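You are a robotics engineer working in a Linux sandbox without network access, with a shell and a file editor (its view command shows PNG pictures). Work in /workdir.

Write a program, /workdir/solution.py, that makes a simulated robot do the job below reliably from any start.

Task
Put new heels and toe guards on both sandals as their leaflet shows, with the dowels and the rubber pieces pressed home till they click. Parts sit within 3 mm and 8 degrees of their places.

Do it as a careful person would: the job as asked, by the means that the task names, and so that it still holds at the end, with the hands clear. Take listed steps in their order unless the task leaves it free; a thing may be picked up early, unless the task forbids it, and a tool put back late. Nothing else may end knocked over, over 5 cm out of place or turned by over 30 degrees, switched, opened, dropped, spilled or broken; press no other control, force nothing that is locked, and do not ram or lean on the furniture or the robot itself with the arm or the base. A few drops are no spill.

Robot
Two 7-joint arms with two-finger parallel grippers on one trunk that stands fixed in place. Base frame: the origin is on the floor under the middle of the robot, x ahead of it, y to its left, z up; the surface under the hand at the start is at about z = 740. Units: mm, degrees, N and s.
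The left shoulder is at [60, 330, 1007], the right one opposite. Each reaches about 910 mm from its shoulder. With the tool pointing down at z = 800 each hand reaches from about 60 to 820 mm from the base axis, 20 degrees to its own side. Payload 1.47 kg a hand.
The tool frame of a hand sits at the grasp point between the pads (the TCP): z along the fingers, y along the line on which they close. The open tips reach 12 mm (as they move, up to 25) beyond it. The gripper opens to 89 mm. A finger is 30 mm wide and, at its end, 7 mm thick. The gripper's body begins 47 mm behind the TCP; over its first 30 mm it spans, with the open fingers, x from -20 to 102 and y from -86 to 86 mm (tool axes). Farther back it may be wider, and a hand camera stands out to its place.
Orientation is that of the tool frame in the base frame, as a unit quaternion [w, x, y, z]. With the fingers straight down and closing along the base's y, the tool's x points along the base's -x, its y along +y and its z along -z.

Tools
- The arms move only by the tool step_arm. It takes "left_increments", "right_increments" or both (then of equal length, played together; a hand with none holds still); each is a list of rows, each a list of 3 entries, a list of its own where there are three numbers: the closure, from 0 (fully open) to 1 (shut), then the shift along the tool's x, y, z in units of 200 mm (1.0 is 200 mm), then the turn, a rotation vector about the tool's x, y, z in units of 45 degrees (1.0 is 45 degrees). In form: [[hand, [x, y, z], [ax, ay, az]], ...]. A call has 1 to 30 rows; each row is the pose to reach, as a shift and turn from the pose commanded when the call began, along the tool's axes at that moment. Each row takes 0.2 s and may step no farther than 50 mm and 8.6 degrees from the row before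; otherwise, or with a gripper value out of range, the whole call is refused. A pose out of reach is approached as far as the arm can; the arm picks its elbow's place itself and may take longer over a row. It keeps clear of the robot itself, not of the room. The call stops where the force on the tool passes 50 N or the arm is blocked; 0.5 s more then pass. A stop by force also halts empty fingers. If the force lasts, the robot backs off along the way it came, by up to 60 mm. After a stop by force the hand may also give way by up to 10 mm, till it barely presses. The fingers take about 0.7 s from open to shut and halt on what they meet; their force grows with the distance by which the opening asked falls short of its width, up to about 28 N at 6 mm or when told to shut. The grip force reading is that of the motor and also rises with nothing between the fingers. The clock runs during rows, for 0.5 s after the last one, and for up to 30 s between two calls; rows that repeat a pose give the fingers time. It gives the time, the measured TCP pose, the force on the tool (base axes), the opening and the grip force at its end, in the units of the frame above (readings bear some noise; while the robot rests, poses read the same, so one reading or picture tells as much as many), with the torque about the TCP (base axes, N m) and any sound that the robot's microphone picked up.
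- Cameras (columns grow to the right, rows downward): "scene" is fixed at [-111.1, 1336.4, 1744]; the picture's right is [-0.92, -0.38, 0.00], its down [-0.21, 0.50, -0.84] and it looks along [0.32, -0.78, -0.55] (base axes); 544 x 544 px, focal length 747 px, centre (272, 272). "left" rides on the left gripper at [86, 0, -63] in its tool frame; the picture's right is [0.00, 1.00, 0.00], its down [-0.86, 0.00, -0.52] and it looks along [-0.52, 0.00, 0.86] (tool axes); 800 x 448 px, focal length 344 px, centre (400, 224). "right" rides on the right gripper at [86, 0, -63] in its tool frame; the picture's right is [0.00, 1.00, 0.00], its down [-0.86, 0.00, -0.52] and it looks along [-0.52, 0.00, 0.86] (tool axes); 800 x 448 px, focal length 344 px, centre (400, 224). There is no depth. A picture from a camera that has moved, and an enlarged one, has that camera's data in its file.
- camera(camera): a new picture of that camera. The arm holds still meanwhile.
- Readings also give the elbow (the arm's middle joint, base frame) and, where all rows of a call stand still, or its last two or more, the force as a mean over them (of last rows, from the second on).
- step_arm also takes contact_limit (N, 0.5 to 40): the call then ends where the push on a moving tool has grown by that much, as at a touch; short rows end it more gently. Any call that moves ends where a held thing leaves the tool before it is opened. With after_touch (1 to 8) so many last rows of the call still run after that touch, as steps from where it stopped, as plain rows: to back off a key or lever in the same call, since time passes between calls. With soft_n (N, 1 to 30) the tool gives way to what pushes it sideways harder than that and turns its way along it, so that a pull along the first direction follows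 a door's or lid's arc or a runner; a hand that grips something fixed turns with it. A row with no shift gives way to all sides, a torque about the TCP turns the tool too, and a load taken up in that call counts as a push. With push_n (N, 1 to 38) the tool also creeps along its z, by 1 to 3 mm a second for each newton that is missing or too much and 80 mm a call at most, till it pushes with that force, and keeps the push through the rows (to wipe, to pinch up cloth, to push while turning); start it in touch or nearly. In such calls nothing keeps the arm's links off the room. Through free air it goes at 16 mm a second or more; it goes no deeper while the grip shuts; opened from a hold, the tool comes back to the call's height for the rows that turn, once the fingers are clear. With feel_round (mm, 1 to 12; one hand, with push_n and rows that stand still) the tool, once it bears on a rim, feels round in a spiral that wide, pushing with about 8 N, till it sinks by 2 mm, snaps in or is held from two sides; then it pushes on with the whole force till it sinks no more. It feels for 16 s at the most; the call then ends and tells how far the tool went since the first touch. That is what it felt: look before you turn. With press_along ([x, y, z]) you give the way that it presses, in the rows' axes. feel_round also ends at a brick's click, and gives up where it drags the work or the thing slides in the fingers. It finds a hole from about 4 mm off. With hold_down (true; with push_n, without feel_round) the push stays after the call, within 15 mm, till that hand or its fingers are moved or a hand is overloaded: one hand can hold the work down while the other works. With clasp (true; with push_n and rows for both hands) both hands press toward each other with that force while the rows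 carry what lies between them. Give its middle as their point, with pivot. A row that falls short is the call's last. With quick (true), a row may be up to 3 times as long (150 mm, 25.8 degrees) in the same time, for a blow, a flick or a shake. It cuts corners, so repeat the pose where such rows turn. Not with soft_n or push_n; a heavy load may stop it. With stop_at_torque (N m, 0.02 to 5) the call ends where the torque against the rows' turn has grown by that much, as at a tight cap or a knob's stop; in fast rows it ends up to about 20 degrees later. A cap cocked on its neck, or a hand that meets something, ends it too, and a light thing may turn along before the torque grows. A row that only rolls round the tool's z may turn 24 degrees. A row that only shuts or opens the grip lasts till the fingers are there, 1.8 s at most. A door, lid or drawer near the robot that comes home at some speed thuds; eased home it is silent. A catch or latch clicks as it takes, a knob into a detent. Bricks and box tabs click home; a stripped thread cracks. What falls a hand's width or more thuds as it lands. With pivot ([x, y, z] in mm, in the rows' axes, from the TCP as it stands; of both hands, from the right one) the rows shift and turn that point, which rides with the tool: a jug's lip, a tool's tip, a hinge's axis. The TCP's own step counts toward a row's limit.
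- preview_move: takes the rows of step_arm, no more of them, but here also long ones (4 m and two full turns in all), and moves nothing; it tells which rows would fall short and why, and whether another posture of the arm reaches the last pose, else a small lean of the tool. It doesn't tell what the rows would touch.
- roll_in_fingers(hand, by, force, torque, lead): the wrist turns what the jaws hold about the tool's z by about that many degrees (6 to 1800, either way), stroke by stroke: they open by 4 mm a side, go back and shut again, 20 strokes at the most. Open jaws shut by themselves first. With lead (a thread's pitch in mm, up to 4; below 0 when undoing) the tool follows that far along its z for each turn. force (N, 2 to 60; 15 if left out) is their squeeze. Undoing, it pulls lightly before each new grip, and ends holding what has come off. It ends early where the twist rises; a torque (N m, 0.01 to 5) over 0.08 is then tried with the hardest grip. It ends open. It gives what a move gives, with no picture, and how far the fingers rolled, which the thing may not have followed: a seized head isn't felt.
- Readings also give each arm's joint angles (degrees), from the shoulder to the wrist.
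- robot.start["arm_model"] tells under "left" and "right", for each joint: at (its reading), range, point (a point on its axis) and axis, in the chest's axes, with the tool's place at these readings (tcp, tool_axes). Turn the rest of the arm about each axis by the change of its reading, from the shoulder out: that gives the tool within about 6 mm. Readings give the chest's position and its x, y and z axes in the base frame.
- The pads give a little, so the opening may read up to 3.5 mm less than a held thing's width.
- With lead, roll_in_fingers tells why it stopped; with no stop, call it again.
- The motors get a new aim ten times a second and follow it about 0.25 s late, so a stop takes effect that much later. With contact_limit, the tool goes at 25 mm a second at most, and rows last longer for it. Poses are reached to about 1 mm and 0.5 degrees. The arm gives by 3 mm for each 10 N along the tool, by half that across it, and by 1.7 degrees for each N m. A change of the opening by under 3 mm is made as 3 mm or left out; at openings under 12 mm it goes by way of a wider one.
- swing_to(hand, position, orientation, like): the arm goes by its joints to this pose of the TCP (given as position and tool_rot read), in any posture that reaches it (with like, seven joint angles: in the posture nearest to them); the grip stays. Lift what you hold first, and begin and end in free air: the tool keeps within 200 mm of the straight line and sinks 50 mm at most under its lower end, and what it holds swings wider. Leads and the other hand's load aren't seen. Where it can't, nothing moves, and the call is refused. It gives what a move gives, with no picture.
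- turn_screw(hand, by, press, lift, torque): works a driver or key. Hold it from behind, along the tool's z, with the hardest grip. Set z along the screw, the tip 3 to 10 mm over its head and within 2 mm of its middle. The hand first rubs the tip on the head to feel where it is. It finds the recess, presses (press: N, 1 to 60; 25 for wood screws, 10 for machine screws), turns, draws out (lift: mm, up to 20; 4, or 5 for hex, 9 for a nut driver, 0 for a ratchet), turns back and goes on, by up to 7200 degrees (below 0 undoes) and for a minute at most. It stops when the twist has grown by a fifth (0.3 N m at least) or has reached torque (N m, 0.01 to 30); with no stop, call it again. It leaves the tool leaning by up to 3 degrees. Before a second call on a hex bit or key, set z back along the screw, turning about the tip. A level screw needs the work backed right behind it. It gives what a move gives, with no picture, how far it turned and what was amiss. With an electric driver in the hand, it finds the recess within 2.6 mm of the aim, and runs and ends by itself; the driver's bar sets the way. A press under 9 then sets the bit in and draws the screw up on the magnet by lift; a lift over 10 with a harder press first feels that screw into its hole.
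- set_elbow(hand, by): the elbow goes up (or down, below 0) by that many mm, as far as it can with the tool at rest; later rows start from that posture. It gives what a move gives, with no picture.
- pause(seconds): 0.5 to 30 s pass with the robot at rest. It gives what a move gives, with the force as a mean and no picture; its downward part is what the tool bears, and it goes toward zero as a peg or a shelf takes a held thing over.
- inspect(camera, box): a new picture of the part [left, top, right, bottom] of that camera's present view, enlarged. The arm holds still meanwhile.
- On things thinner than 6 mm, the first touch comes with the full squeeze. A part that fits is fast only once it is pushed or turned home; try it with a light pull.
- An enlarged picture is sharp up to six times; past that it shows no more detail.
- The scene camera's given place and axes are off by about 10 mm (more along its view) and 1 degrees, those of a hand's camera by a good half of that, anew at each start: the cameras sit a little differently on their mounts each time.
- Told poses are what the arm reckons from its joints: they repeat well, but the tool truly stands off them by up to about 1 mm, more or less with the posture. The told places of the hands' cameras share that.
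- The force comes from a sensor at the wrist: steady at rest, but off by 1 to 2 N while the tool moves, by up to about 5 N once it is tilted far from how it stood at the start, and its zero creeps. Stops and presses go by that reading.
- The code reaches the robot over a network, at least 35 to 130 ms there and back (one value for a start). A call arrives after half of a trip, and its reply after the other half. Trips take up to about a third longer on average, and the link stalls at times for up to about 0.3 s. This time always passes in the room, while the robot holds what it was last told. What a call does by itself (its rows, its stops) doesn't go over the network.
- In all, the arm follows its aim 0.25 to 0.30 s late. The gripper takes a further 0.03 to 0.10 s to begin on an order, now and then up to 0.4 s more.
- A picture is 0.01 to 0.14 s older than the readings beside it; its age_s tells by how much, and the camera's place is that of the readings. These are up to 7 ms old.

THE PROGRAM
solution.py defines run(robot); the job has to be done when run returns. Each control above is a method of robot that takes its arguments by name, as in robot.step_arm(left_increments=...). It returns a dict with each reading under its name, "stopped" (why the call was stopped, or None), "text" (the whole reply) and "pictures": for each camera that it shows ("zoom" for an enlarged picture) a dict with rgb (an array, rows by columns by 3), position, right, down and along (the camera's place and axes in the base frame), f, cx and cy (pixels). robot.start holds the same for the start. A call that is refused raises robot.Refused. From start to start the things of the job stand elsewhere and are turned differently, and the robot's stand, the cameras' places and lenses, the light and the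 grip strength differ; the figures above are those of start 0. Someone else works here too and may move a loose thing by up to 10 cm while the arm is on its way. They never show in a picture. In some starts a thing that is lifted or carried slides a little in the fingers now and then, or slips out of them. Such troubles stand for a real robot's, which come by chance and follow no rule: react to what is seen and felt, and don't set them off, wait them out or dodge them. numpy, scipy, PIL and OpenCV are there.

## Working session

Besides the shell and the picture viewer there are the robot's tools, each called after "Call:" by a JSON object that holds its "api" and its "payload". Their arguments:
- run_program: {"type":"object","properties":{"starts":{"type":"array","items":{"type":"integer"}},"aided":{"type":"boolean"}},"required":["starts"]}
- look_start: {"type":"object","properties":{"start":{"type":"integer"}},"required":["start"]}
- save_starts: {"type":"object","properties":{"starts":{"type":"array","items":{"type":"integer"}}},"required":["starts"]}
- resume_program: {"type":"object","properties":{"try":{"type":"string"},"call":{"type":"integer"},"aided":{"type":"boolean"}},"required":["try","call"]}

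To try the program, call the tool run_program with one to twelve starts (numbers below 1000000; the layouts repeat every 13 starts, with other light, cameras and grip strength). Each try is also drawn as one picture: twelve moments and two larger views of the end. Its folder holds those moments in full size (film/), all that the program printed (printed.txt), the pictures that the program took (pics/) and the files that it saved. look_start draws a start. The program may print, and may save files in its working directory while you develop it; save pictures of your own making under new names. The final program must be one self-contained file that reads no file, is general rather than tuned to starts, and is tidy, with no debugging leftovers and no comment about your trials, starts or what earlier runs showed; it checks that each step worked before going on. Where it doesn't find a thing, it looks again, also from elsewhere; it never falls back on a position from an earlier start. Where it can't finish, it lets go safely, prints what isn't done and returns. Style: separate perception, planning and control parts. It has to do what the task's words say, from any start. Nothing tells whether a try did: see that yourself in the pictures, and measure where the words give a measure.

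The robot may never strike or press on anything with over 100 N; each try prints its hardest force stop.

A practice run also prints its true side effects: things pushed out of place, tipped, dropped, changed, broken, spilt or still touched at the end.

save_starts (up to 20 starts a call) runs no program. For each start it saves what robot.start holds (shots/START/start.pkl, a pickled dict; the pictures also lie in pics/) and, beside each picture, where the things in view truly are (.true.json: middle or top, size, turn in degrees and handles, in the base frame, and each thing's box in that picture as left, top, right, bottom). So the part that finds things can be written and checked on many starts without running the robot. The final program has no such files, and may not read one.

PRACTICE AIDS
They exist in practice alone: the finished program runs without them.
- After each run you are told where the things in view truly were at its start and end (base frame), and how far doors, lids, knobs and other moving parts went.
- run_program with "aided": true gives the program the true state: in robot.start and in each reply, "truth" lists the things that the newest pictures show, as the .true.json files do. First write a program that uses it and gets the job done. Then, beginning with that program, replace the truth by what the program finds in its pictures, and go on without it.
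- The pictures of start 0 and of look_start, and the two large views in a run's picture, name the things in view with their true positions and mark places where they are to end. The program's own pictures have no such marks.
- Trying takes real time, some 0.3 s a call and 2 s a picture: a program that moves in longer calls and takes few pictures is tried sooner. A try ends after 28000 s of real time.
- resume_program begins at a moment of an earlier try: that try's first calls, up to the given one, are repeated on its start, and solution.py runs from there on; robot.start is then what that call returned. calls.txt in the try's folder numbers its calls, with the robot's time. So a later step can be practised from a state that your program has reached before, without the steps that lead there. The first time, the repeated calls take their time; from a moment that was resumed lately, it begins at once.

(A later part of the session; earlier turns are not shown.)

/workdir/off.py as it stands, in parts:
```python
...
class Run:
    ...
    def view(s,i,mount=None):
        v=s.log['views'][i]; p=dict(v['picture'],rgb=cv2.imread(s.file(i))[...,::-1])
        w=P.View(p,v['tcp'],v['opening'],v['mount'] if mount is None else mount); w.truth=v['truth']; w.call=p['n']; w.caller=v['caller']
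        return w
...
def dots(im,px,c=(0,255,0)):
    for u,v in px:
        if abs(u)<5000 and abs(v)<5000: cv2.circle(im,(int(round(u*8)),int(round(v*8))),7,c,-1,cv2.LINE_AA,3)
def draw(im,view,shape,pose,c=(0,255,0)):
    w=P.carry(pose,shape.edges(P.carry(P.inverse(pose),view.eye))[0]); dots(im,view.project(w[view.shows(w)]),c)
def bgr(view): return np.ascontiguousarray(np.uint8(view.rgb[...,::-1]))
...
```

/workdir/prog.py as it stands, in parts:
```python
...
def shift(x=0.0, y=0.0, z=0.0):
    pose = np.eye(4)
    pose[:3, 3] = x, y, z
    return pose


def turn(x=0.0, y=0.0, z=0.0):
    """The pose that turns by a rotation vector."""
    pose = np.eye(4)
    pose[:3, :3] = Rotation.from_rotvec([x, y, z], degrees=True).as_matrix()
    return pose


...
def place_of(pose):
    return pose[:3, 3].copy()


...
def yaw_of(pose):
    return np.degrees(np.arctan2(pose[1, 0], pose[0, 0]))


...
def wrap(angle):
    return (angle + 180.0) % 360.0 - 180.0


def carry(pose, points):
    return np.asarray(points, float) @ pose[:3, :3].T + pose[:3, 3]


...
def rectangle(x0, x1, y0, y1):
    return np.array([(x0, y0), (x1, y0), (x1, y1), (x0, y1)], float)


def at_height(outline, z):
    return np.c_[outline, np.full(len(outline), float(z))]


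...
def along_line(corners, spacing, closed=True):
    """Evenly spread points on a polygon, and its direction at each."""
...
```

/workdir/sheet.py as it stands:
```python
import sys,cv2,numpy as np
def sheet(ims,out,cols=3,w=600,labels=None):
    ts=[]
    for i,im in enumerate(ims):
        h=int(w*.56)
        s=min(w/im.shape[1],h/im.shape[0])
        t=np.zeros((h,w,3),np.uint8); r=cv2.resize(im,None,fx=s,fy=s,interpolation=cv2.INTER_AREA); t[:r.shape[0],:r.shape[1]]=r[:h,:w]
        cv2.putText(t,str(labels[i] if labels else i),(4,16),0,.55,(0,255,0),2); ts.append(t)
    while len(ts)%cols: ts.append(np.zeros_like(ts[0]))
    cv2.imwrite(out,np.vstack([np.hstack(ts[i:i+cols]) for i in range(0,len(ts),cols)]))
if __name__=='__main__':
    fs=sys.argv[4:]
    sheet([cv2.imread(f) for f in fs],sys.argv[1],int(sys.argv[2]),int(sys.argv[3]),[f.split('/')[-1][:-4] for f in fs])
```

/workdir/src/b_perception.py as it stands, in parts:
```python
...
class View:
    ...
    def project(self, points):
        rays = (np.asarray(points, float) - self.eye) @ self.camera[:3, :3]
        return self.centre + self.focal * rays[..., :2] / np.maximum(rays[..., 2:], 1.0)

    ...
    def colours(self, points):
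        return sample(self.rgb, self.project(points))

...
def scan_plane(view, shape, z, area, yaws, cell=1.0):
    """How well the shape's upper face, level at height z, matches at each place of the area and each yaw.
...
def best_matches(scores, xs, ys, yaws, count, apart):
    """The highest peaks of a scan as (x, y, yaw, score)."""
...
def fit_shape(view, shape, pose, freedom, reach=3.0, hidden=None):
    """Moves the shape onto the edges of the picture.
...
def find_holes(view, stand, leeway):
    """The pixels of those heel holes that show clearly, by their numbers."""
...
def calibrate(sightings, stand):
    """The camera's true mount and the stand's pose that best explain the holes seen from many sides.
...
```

```bash
cd /workdir && cat > t3.py <<'EOF'
from off import *
import time
ST={0:(380,-10),1:(480,-10),3:(380,-10),4:(380,40),6:(380,-110),7:(430,40),8:(380,-10),10:(530,-60),11:(380,40)}
V={}
for st in (1,3,4,6,7,8,10,11):
    r=Run(f'011_start{st}')
    ids=[i for i in range(r.n) if 'calibrate' in r.log['views'][i]['caller']]
    truth={}
    for c in [{'truth':r.log['views'][0]['truth']}]+[c[3] for c in r.log['calls']]:
        for t in c.get('truth') or []: truth[t['name'],tuple(t['centre'])]=t
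    for h,ii,sv in(('R',ids[:6],[ids[5]+1]),('L',ids[6:],[ids[11]+1,ids[11]+2])):
        stand=P.shift(ST[st][0]+3,ST[st][1]-3,818)
        S=[(v,P.find_holes(v,stand,35)) for v in [r.view(i) for i in ii]]
        m,s,e=P.calibrate(S,stand)
        for k,i in enumerate(sv): V[st,h,k]=(i,m,s,list(truth.values()))
pickle.dump(V,open('surv.pkl','wb'))
EOF
python3 t3.py; cat > t4.py <<'EOF'
from off import *
import time
V=pickle.load(open('surv.pkl','rb'))
ims=[];lab=[];rows=[]
for (st,h,k),(i,m,s,truth) in V.items():
    v=Run(f'011_start{st}').view(i,m); im=bgr(v)
    x,y,z=P.place_of(s); tz=z-75
    area=(x-200,x+300,y+90,y+330) if h=='L' else (x-200,x+300,y-330,y-90)
    kinds=[P.LIFT,P.BLOCK,P.TIP,P.GUARD]
    if k: area=(x-220,x-20,y-150,y+150); kinds=[P.RACK]
    for kind in kinds:
        t=time.time()
        yaws=np.arange(0,360,7.5) if not k else np.arange(0,180,2.5)
        sc=P.scan_plane(v,kind.shape,tz+kind.height,area,yaws,cell=1.25)
        for X,Y,yaw,score in P.best_matches(*sc,yaws,5,12.):
            f=P.fit_shape(v,kind.shape,P.shift(X,Y,tz)@P.turn(z=yaw),(3,3,0,0,0,5),reach=2.5)
            c=P.carry(f.pose,kind.shape.middle)
            d,T=min([(np.linalg.norm(c[:2]-t['centre'][:2]),t) for t in truth if t['name']==kind.name],key=lambda a:a[0])
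            top=kind.shape.solids[0]; top=top[top[:,2]>0]; o=P.along_line(top,4.)[0]; mid=o.mean(0)
            inner=np.median(v.colours(P.carry(f.pose,mid+(o-mid)*.8)),0)
            ring=P.carry(f.pose,(mid+(o-mid)*1.7)*(1,1,0)); ring=np.median(v.colours(ring),0)
            l=np.log((inner+8)/(ring+8))
            rows.append((kind.name,d<6,st,h,score,f.support,l[0]-l[1],l[1]-l[2],l.mean(),*(c[:2]-T['centre'][:2]),P.wrap(P.yaw_of(f.pose)-T['yaw']),*np.log((inner[:2]+8)/(inner[1:]+8))))
            if d<6: draw(im,v,kind.shape,f.pose)
    ims.append(im); lab.append(f'{st}{h}')
pickle.dump(rows,open('rows.pkl','wb'))
for name in ('heel lift','heel block','heel tip','toe guard','dowel block'):
    R=[r for r in rows if r[0]==name]; T=np.array([r[4:] for r in R if r[1]]); print(name,len(T),'score sup rg gb lum dx dy dyaw absrg absgb'); print(' min',T.min(0)); print(' med',np.median(T,0)); print(' max',T.max(0))
    F=sorted([r for r in R if not r[1]],key=lambda r:-r[5])[:5]
    for r in F: print('   false',r[2:4],np.array(r[4:9]),np.array(r[-2:]))
sheet(ims,'pics/s.png',4,500,lab)
EOF
time python3 t4.py
```

```text
heel lift 16 score sup rg gb lum dx dy dyaw absrg absgb
 min [ 0.36  0.82  0.02  0.11 -0.02 -1.75 -0.9  89.73  0.03  0.16]
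 med [ 0.39  0.9   0.04  0.12  0.03 -0.21  0.19 90.08  0.14  0.23]
 max [ 0.41  0.95  0.06  0.13  0.05  0.94  1.23 90.86  0.23  0.3 ]
   false (11, 'L') [ 0.39  0.79  0.27  0.11 -0.65] [0.28 0.16]
   false (1, 'L') [ 0.41  0.76  0.25  0.13 -0.66] [0.36 0.21]
   false (8, 'L') [ 0.42  0.71  0.16  0.06 -0.49] [0.26 0.18]
   false (6, 'L') [ 0.39  0.65  0.27  0.15 -0.66] [0.37 0.31]
   false (10, 'L') [ 0.35  0.65  0.25  0.15 -0.69] [0.42 0.32]
heel block 16 score sup rg gb lum dx dy dyaw absrg absgb
 min [ 0.34  0.84  0.17  0.06 -0.82 -1.43 -1.49 89.17  0.26  0.17]
 med [ 0.4   0.91  0.27  0.13 -0.67 -0.05 -0.16 89.78  0.36  0.22]
 max [ 0.44  0.96  0.32  0.22 -0.47  0.84  0.63 90.66  0.44  0.33]
   false (3, 'L') [ 0.35  0.64  0.05  0.13 -0.01] [0.11 0.22]
   false (4, 'L') [ 0.37  0.6   0.03  0.11 -0.02] [0.14 0.24]
   false (1, 'L') [0.36 0.56 0.05 0.13 0.04] [0.16 0.21]
   false (1, 'L') [0.34 0.56 0.05 0.12 0.02] [0.16 0.21]
   false (11, 'L') [0.35 0.55 0.02 0.11 0.02] [0.04 0.16]
heel tip 16 score sup rg gb lum dx dy dyaw absrg absgb
 min [ 0.36  0.59 -0.03 -0.09 -1.78 -1.26 -4.5  88.99  0.08  0.01]
 med [ 0.43  0.91 -0.   -0.04 -1.21  0.05 -0.46 89.8   0.11  0.05]
 max [ 0.51  0.99  0.07  0.02 -0.95  1.02  0.66 90.39  0.19  0.16]
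   false (8, 'L') [ 0.28  0.64 -0.26 -0.29 -0.38] [0.07 0.05]
   false (11, 'L') [ 0.28  0.63 -0.02 -0.08 -0.82] [ 0.   -0.03]
   false (1, 'L') [ 0.28  0.63 -0.13 -0.13 -0.64] [0.08 0.02]
   false (3, 'R') [ 0.26  0.63 -0.09 -0.12 -0.96] [0.18 0.11]
   false (6, 'L') [ 0.29  0.62 -0.03 -0.05 -0.88] [0.07 0.1 ]
toe guard 16 score sup rg gb lum dx dy dyaw absrg absgb
 min [ 0.38  0.78  0.47  0.88 -0.71 -0.34 -1.22 88.49  0.59  0.97]
 med [ 0.46  0.85  0.49  0.92 -0.58  0.1  -0.01 89.89  0.61  1.03]
 max [ 0.55  0.92  0.52  1.05 -0.39  1.45  1.76 90.39  0.76  1.24]
   false (1, 'L') [ 0.28  0.7   0.28  0.14 -0.83] [0.38 0.23]
   false (11, 'L') [ 0.29  0.69  0.3   0.17 -0.84] [0.31 0.22]
   false (4, 'L') [ 0.31  0.69  0.31  0.2  -0.76] [0.44 0.33]
   false (7, 'L') [ 0.29  0.69  0.33  0.2  -0.83] [0.43 0.3 ]
   false (8, 'L') [ 0.29  0.68  0.17  0.06 -0.43] [0.26 0.18]
dowel block 8 score sup rg gb lum dx dy dyaw absrg absgb
 min [   0.4     0.8     0.06    0.24   -0.66   -0.75   -1.26 -179.97    0.2     0.35]
 med [  0.45   0.9    0.15   0.27  -0.13   0.38  -0.12 179.71   0.26   0.4 ]
 max [  0.47   0.93   0.23   0.33   0.68   0.9    1.32 179.98   0.32   0.44]
   false (11, 'L') [ 0.26  0.71  0.25  0.27 -0.73] [0.34 0.36]
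   false (7, 'L') [ 0.35  0.7   0.13  0.24 -0.1 ] [0.24 0.34]
   false (1, 'L') [ 0.34  0.66  0.14  0.26 -0.1 ] [0.26 0.35]
   false (11, 'L') [ 0.25  0.64  0.19  0.31 -0.76] [0.31 0.41]
   false (10, 'L') [ 0.29  0.6   0.21  0.27 -0.37] [0.39 0.42]
real	0m17.127s
user	0m17.196s
sys	0m0.136s
```

View /workdir/pics/s.png

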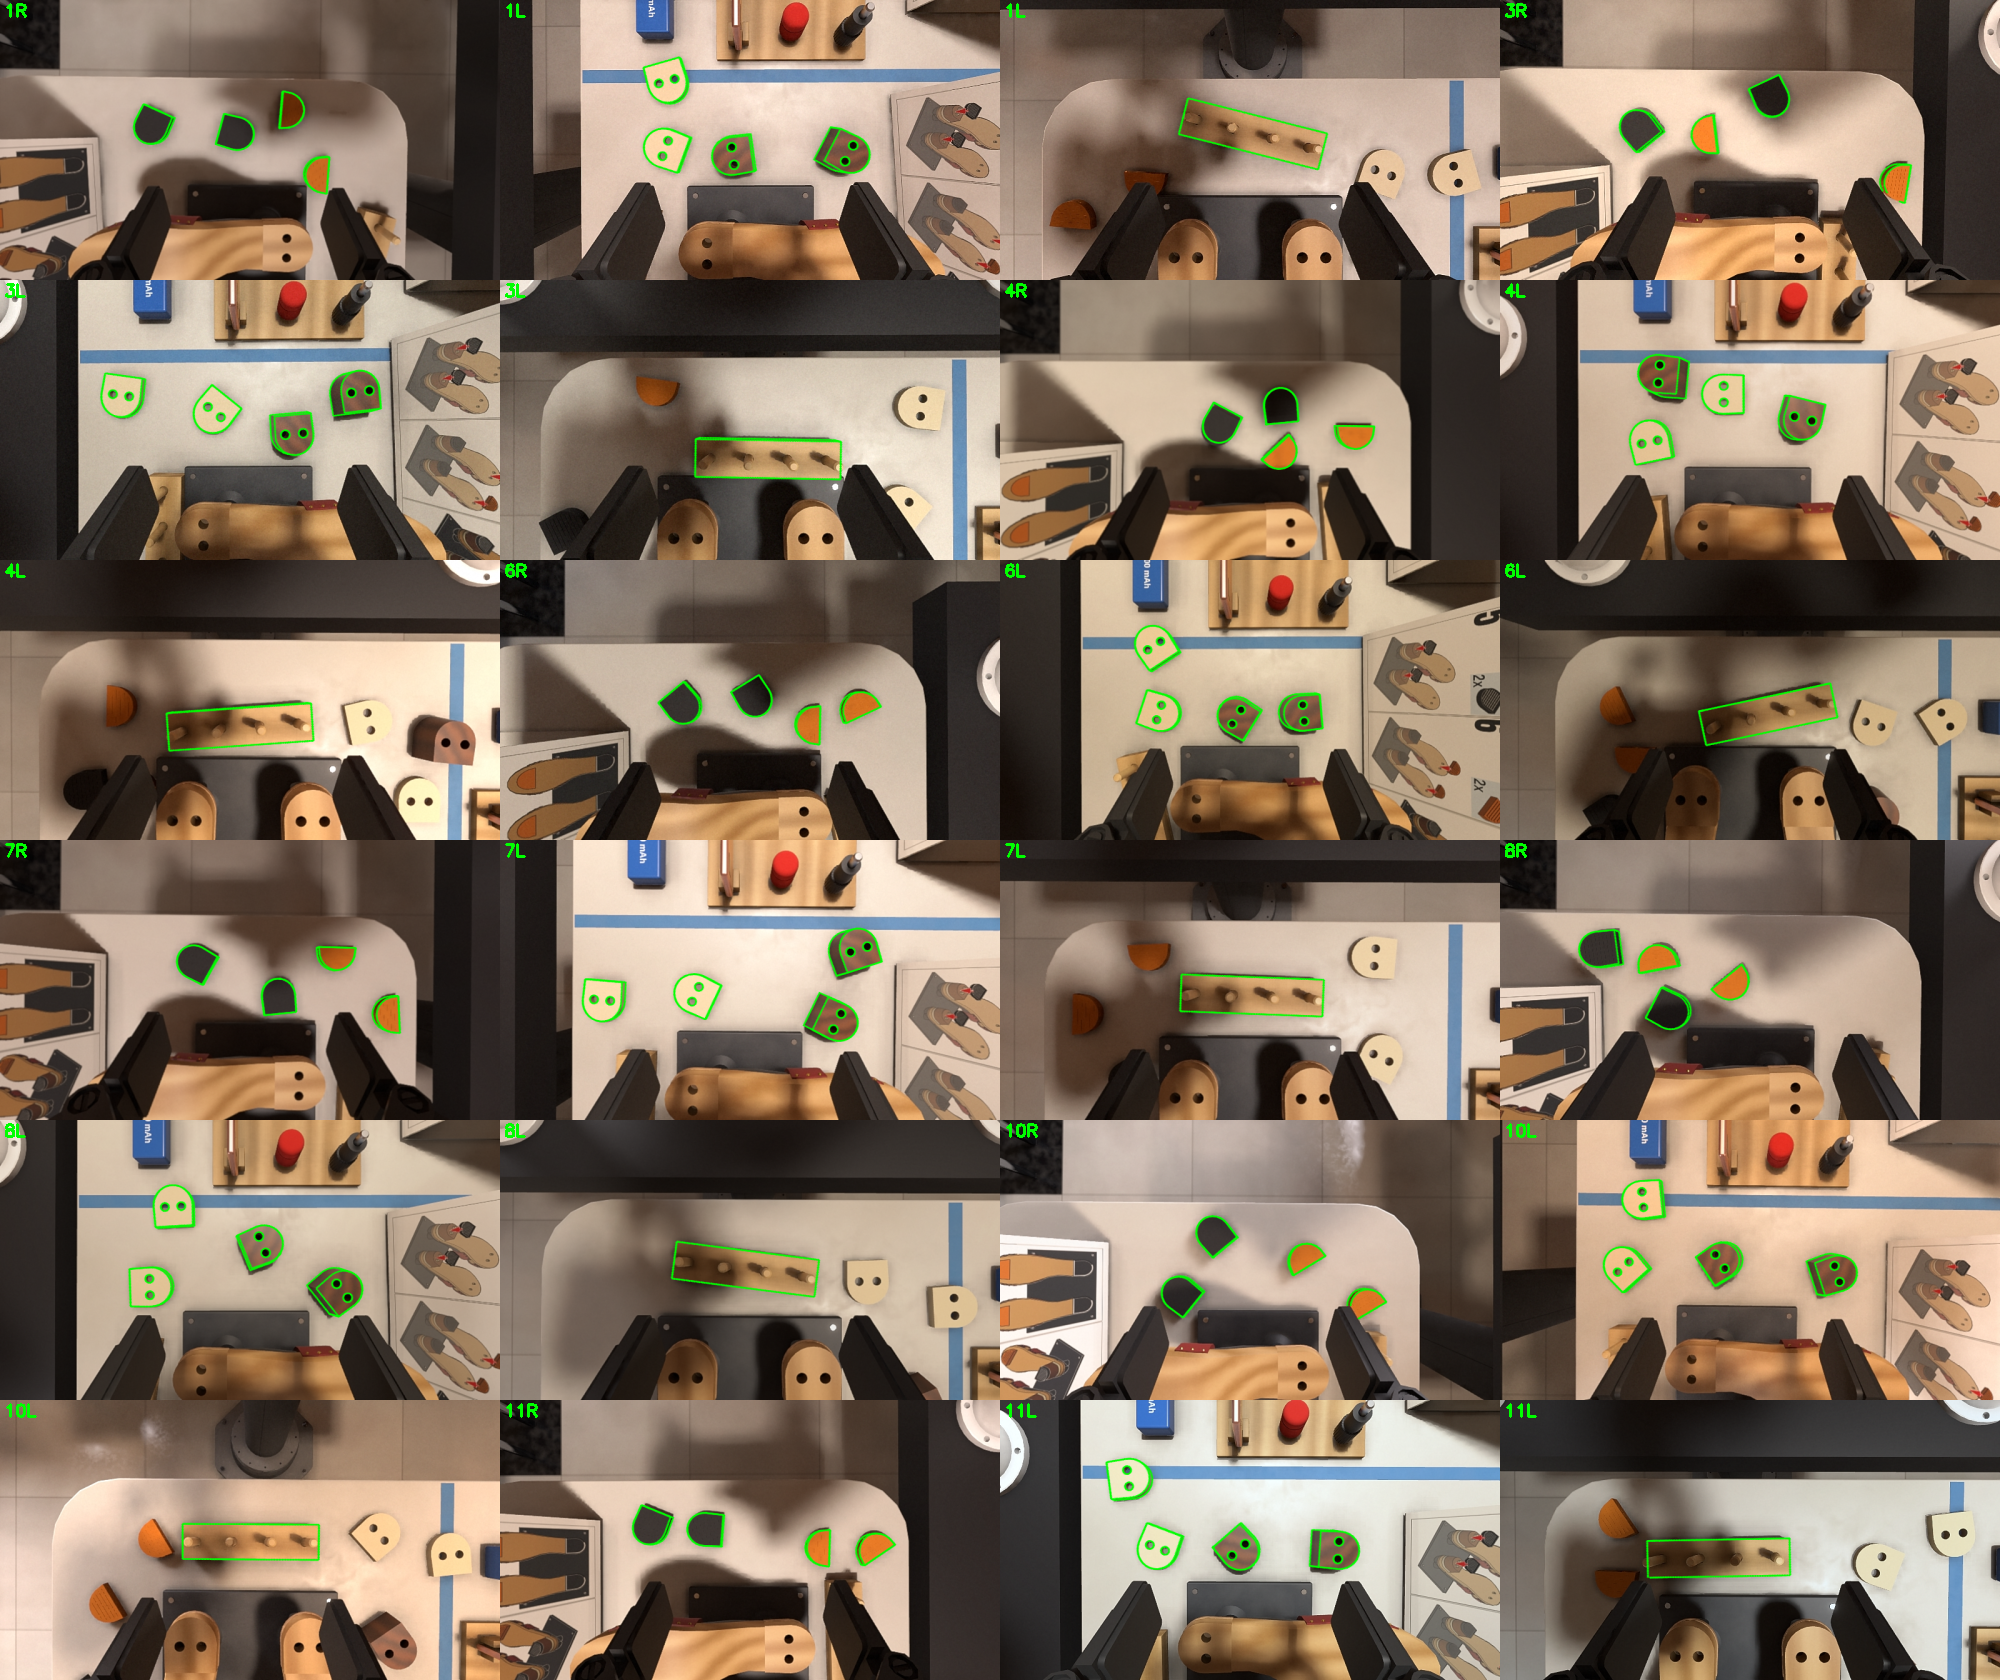

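```bash
cd /workdir && cat > t5.py <<'EOF'
from off import *
from scipy.optimize import least_squares
V=pickle.load(open('surv.pkl','rb'))
ims=[]
for st in (3,6):
  for h in 'LR':
    i,m,s,truth=V[st,h,0]
    v=Run(f'011_start{st}').view(i,m); im=bgr(v)
    L=[t for t in truth if t['name']=='sandal leaflet'][0]
    pose=P.shift(*L['centre'][:2],740)@P.turn(z=L['yaw']+90)@P.shift(-96.5)
    for slope,c in((55,(255,0,0)),(60,(0,255,0)),(65,(0,0,255))):
        run=265/np.tan(np.radians(slope))
        pts=P.along_line(np.array([(run,210,265),(0,210,0),(0,-210,0),(run,-210,265)]),6,False)[0]
        dots(im,v.project(P.carry(pose,pts)),c)
    x,y,z=P.place_of(s)
    dots(im,v.project(P.carry(s,P.along_line(P.at_height(P.rectangle(-30,120,-110,110),-67),6)[0])),(0,255,255))
    ims.append(im)
sheet(ims,'pics/s.png',2,800)
EOF
python3 t5.py
```

```text
(no output)
```

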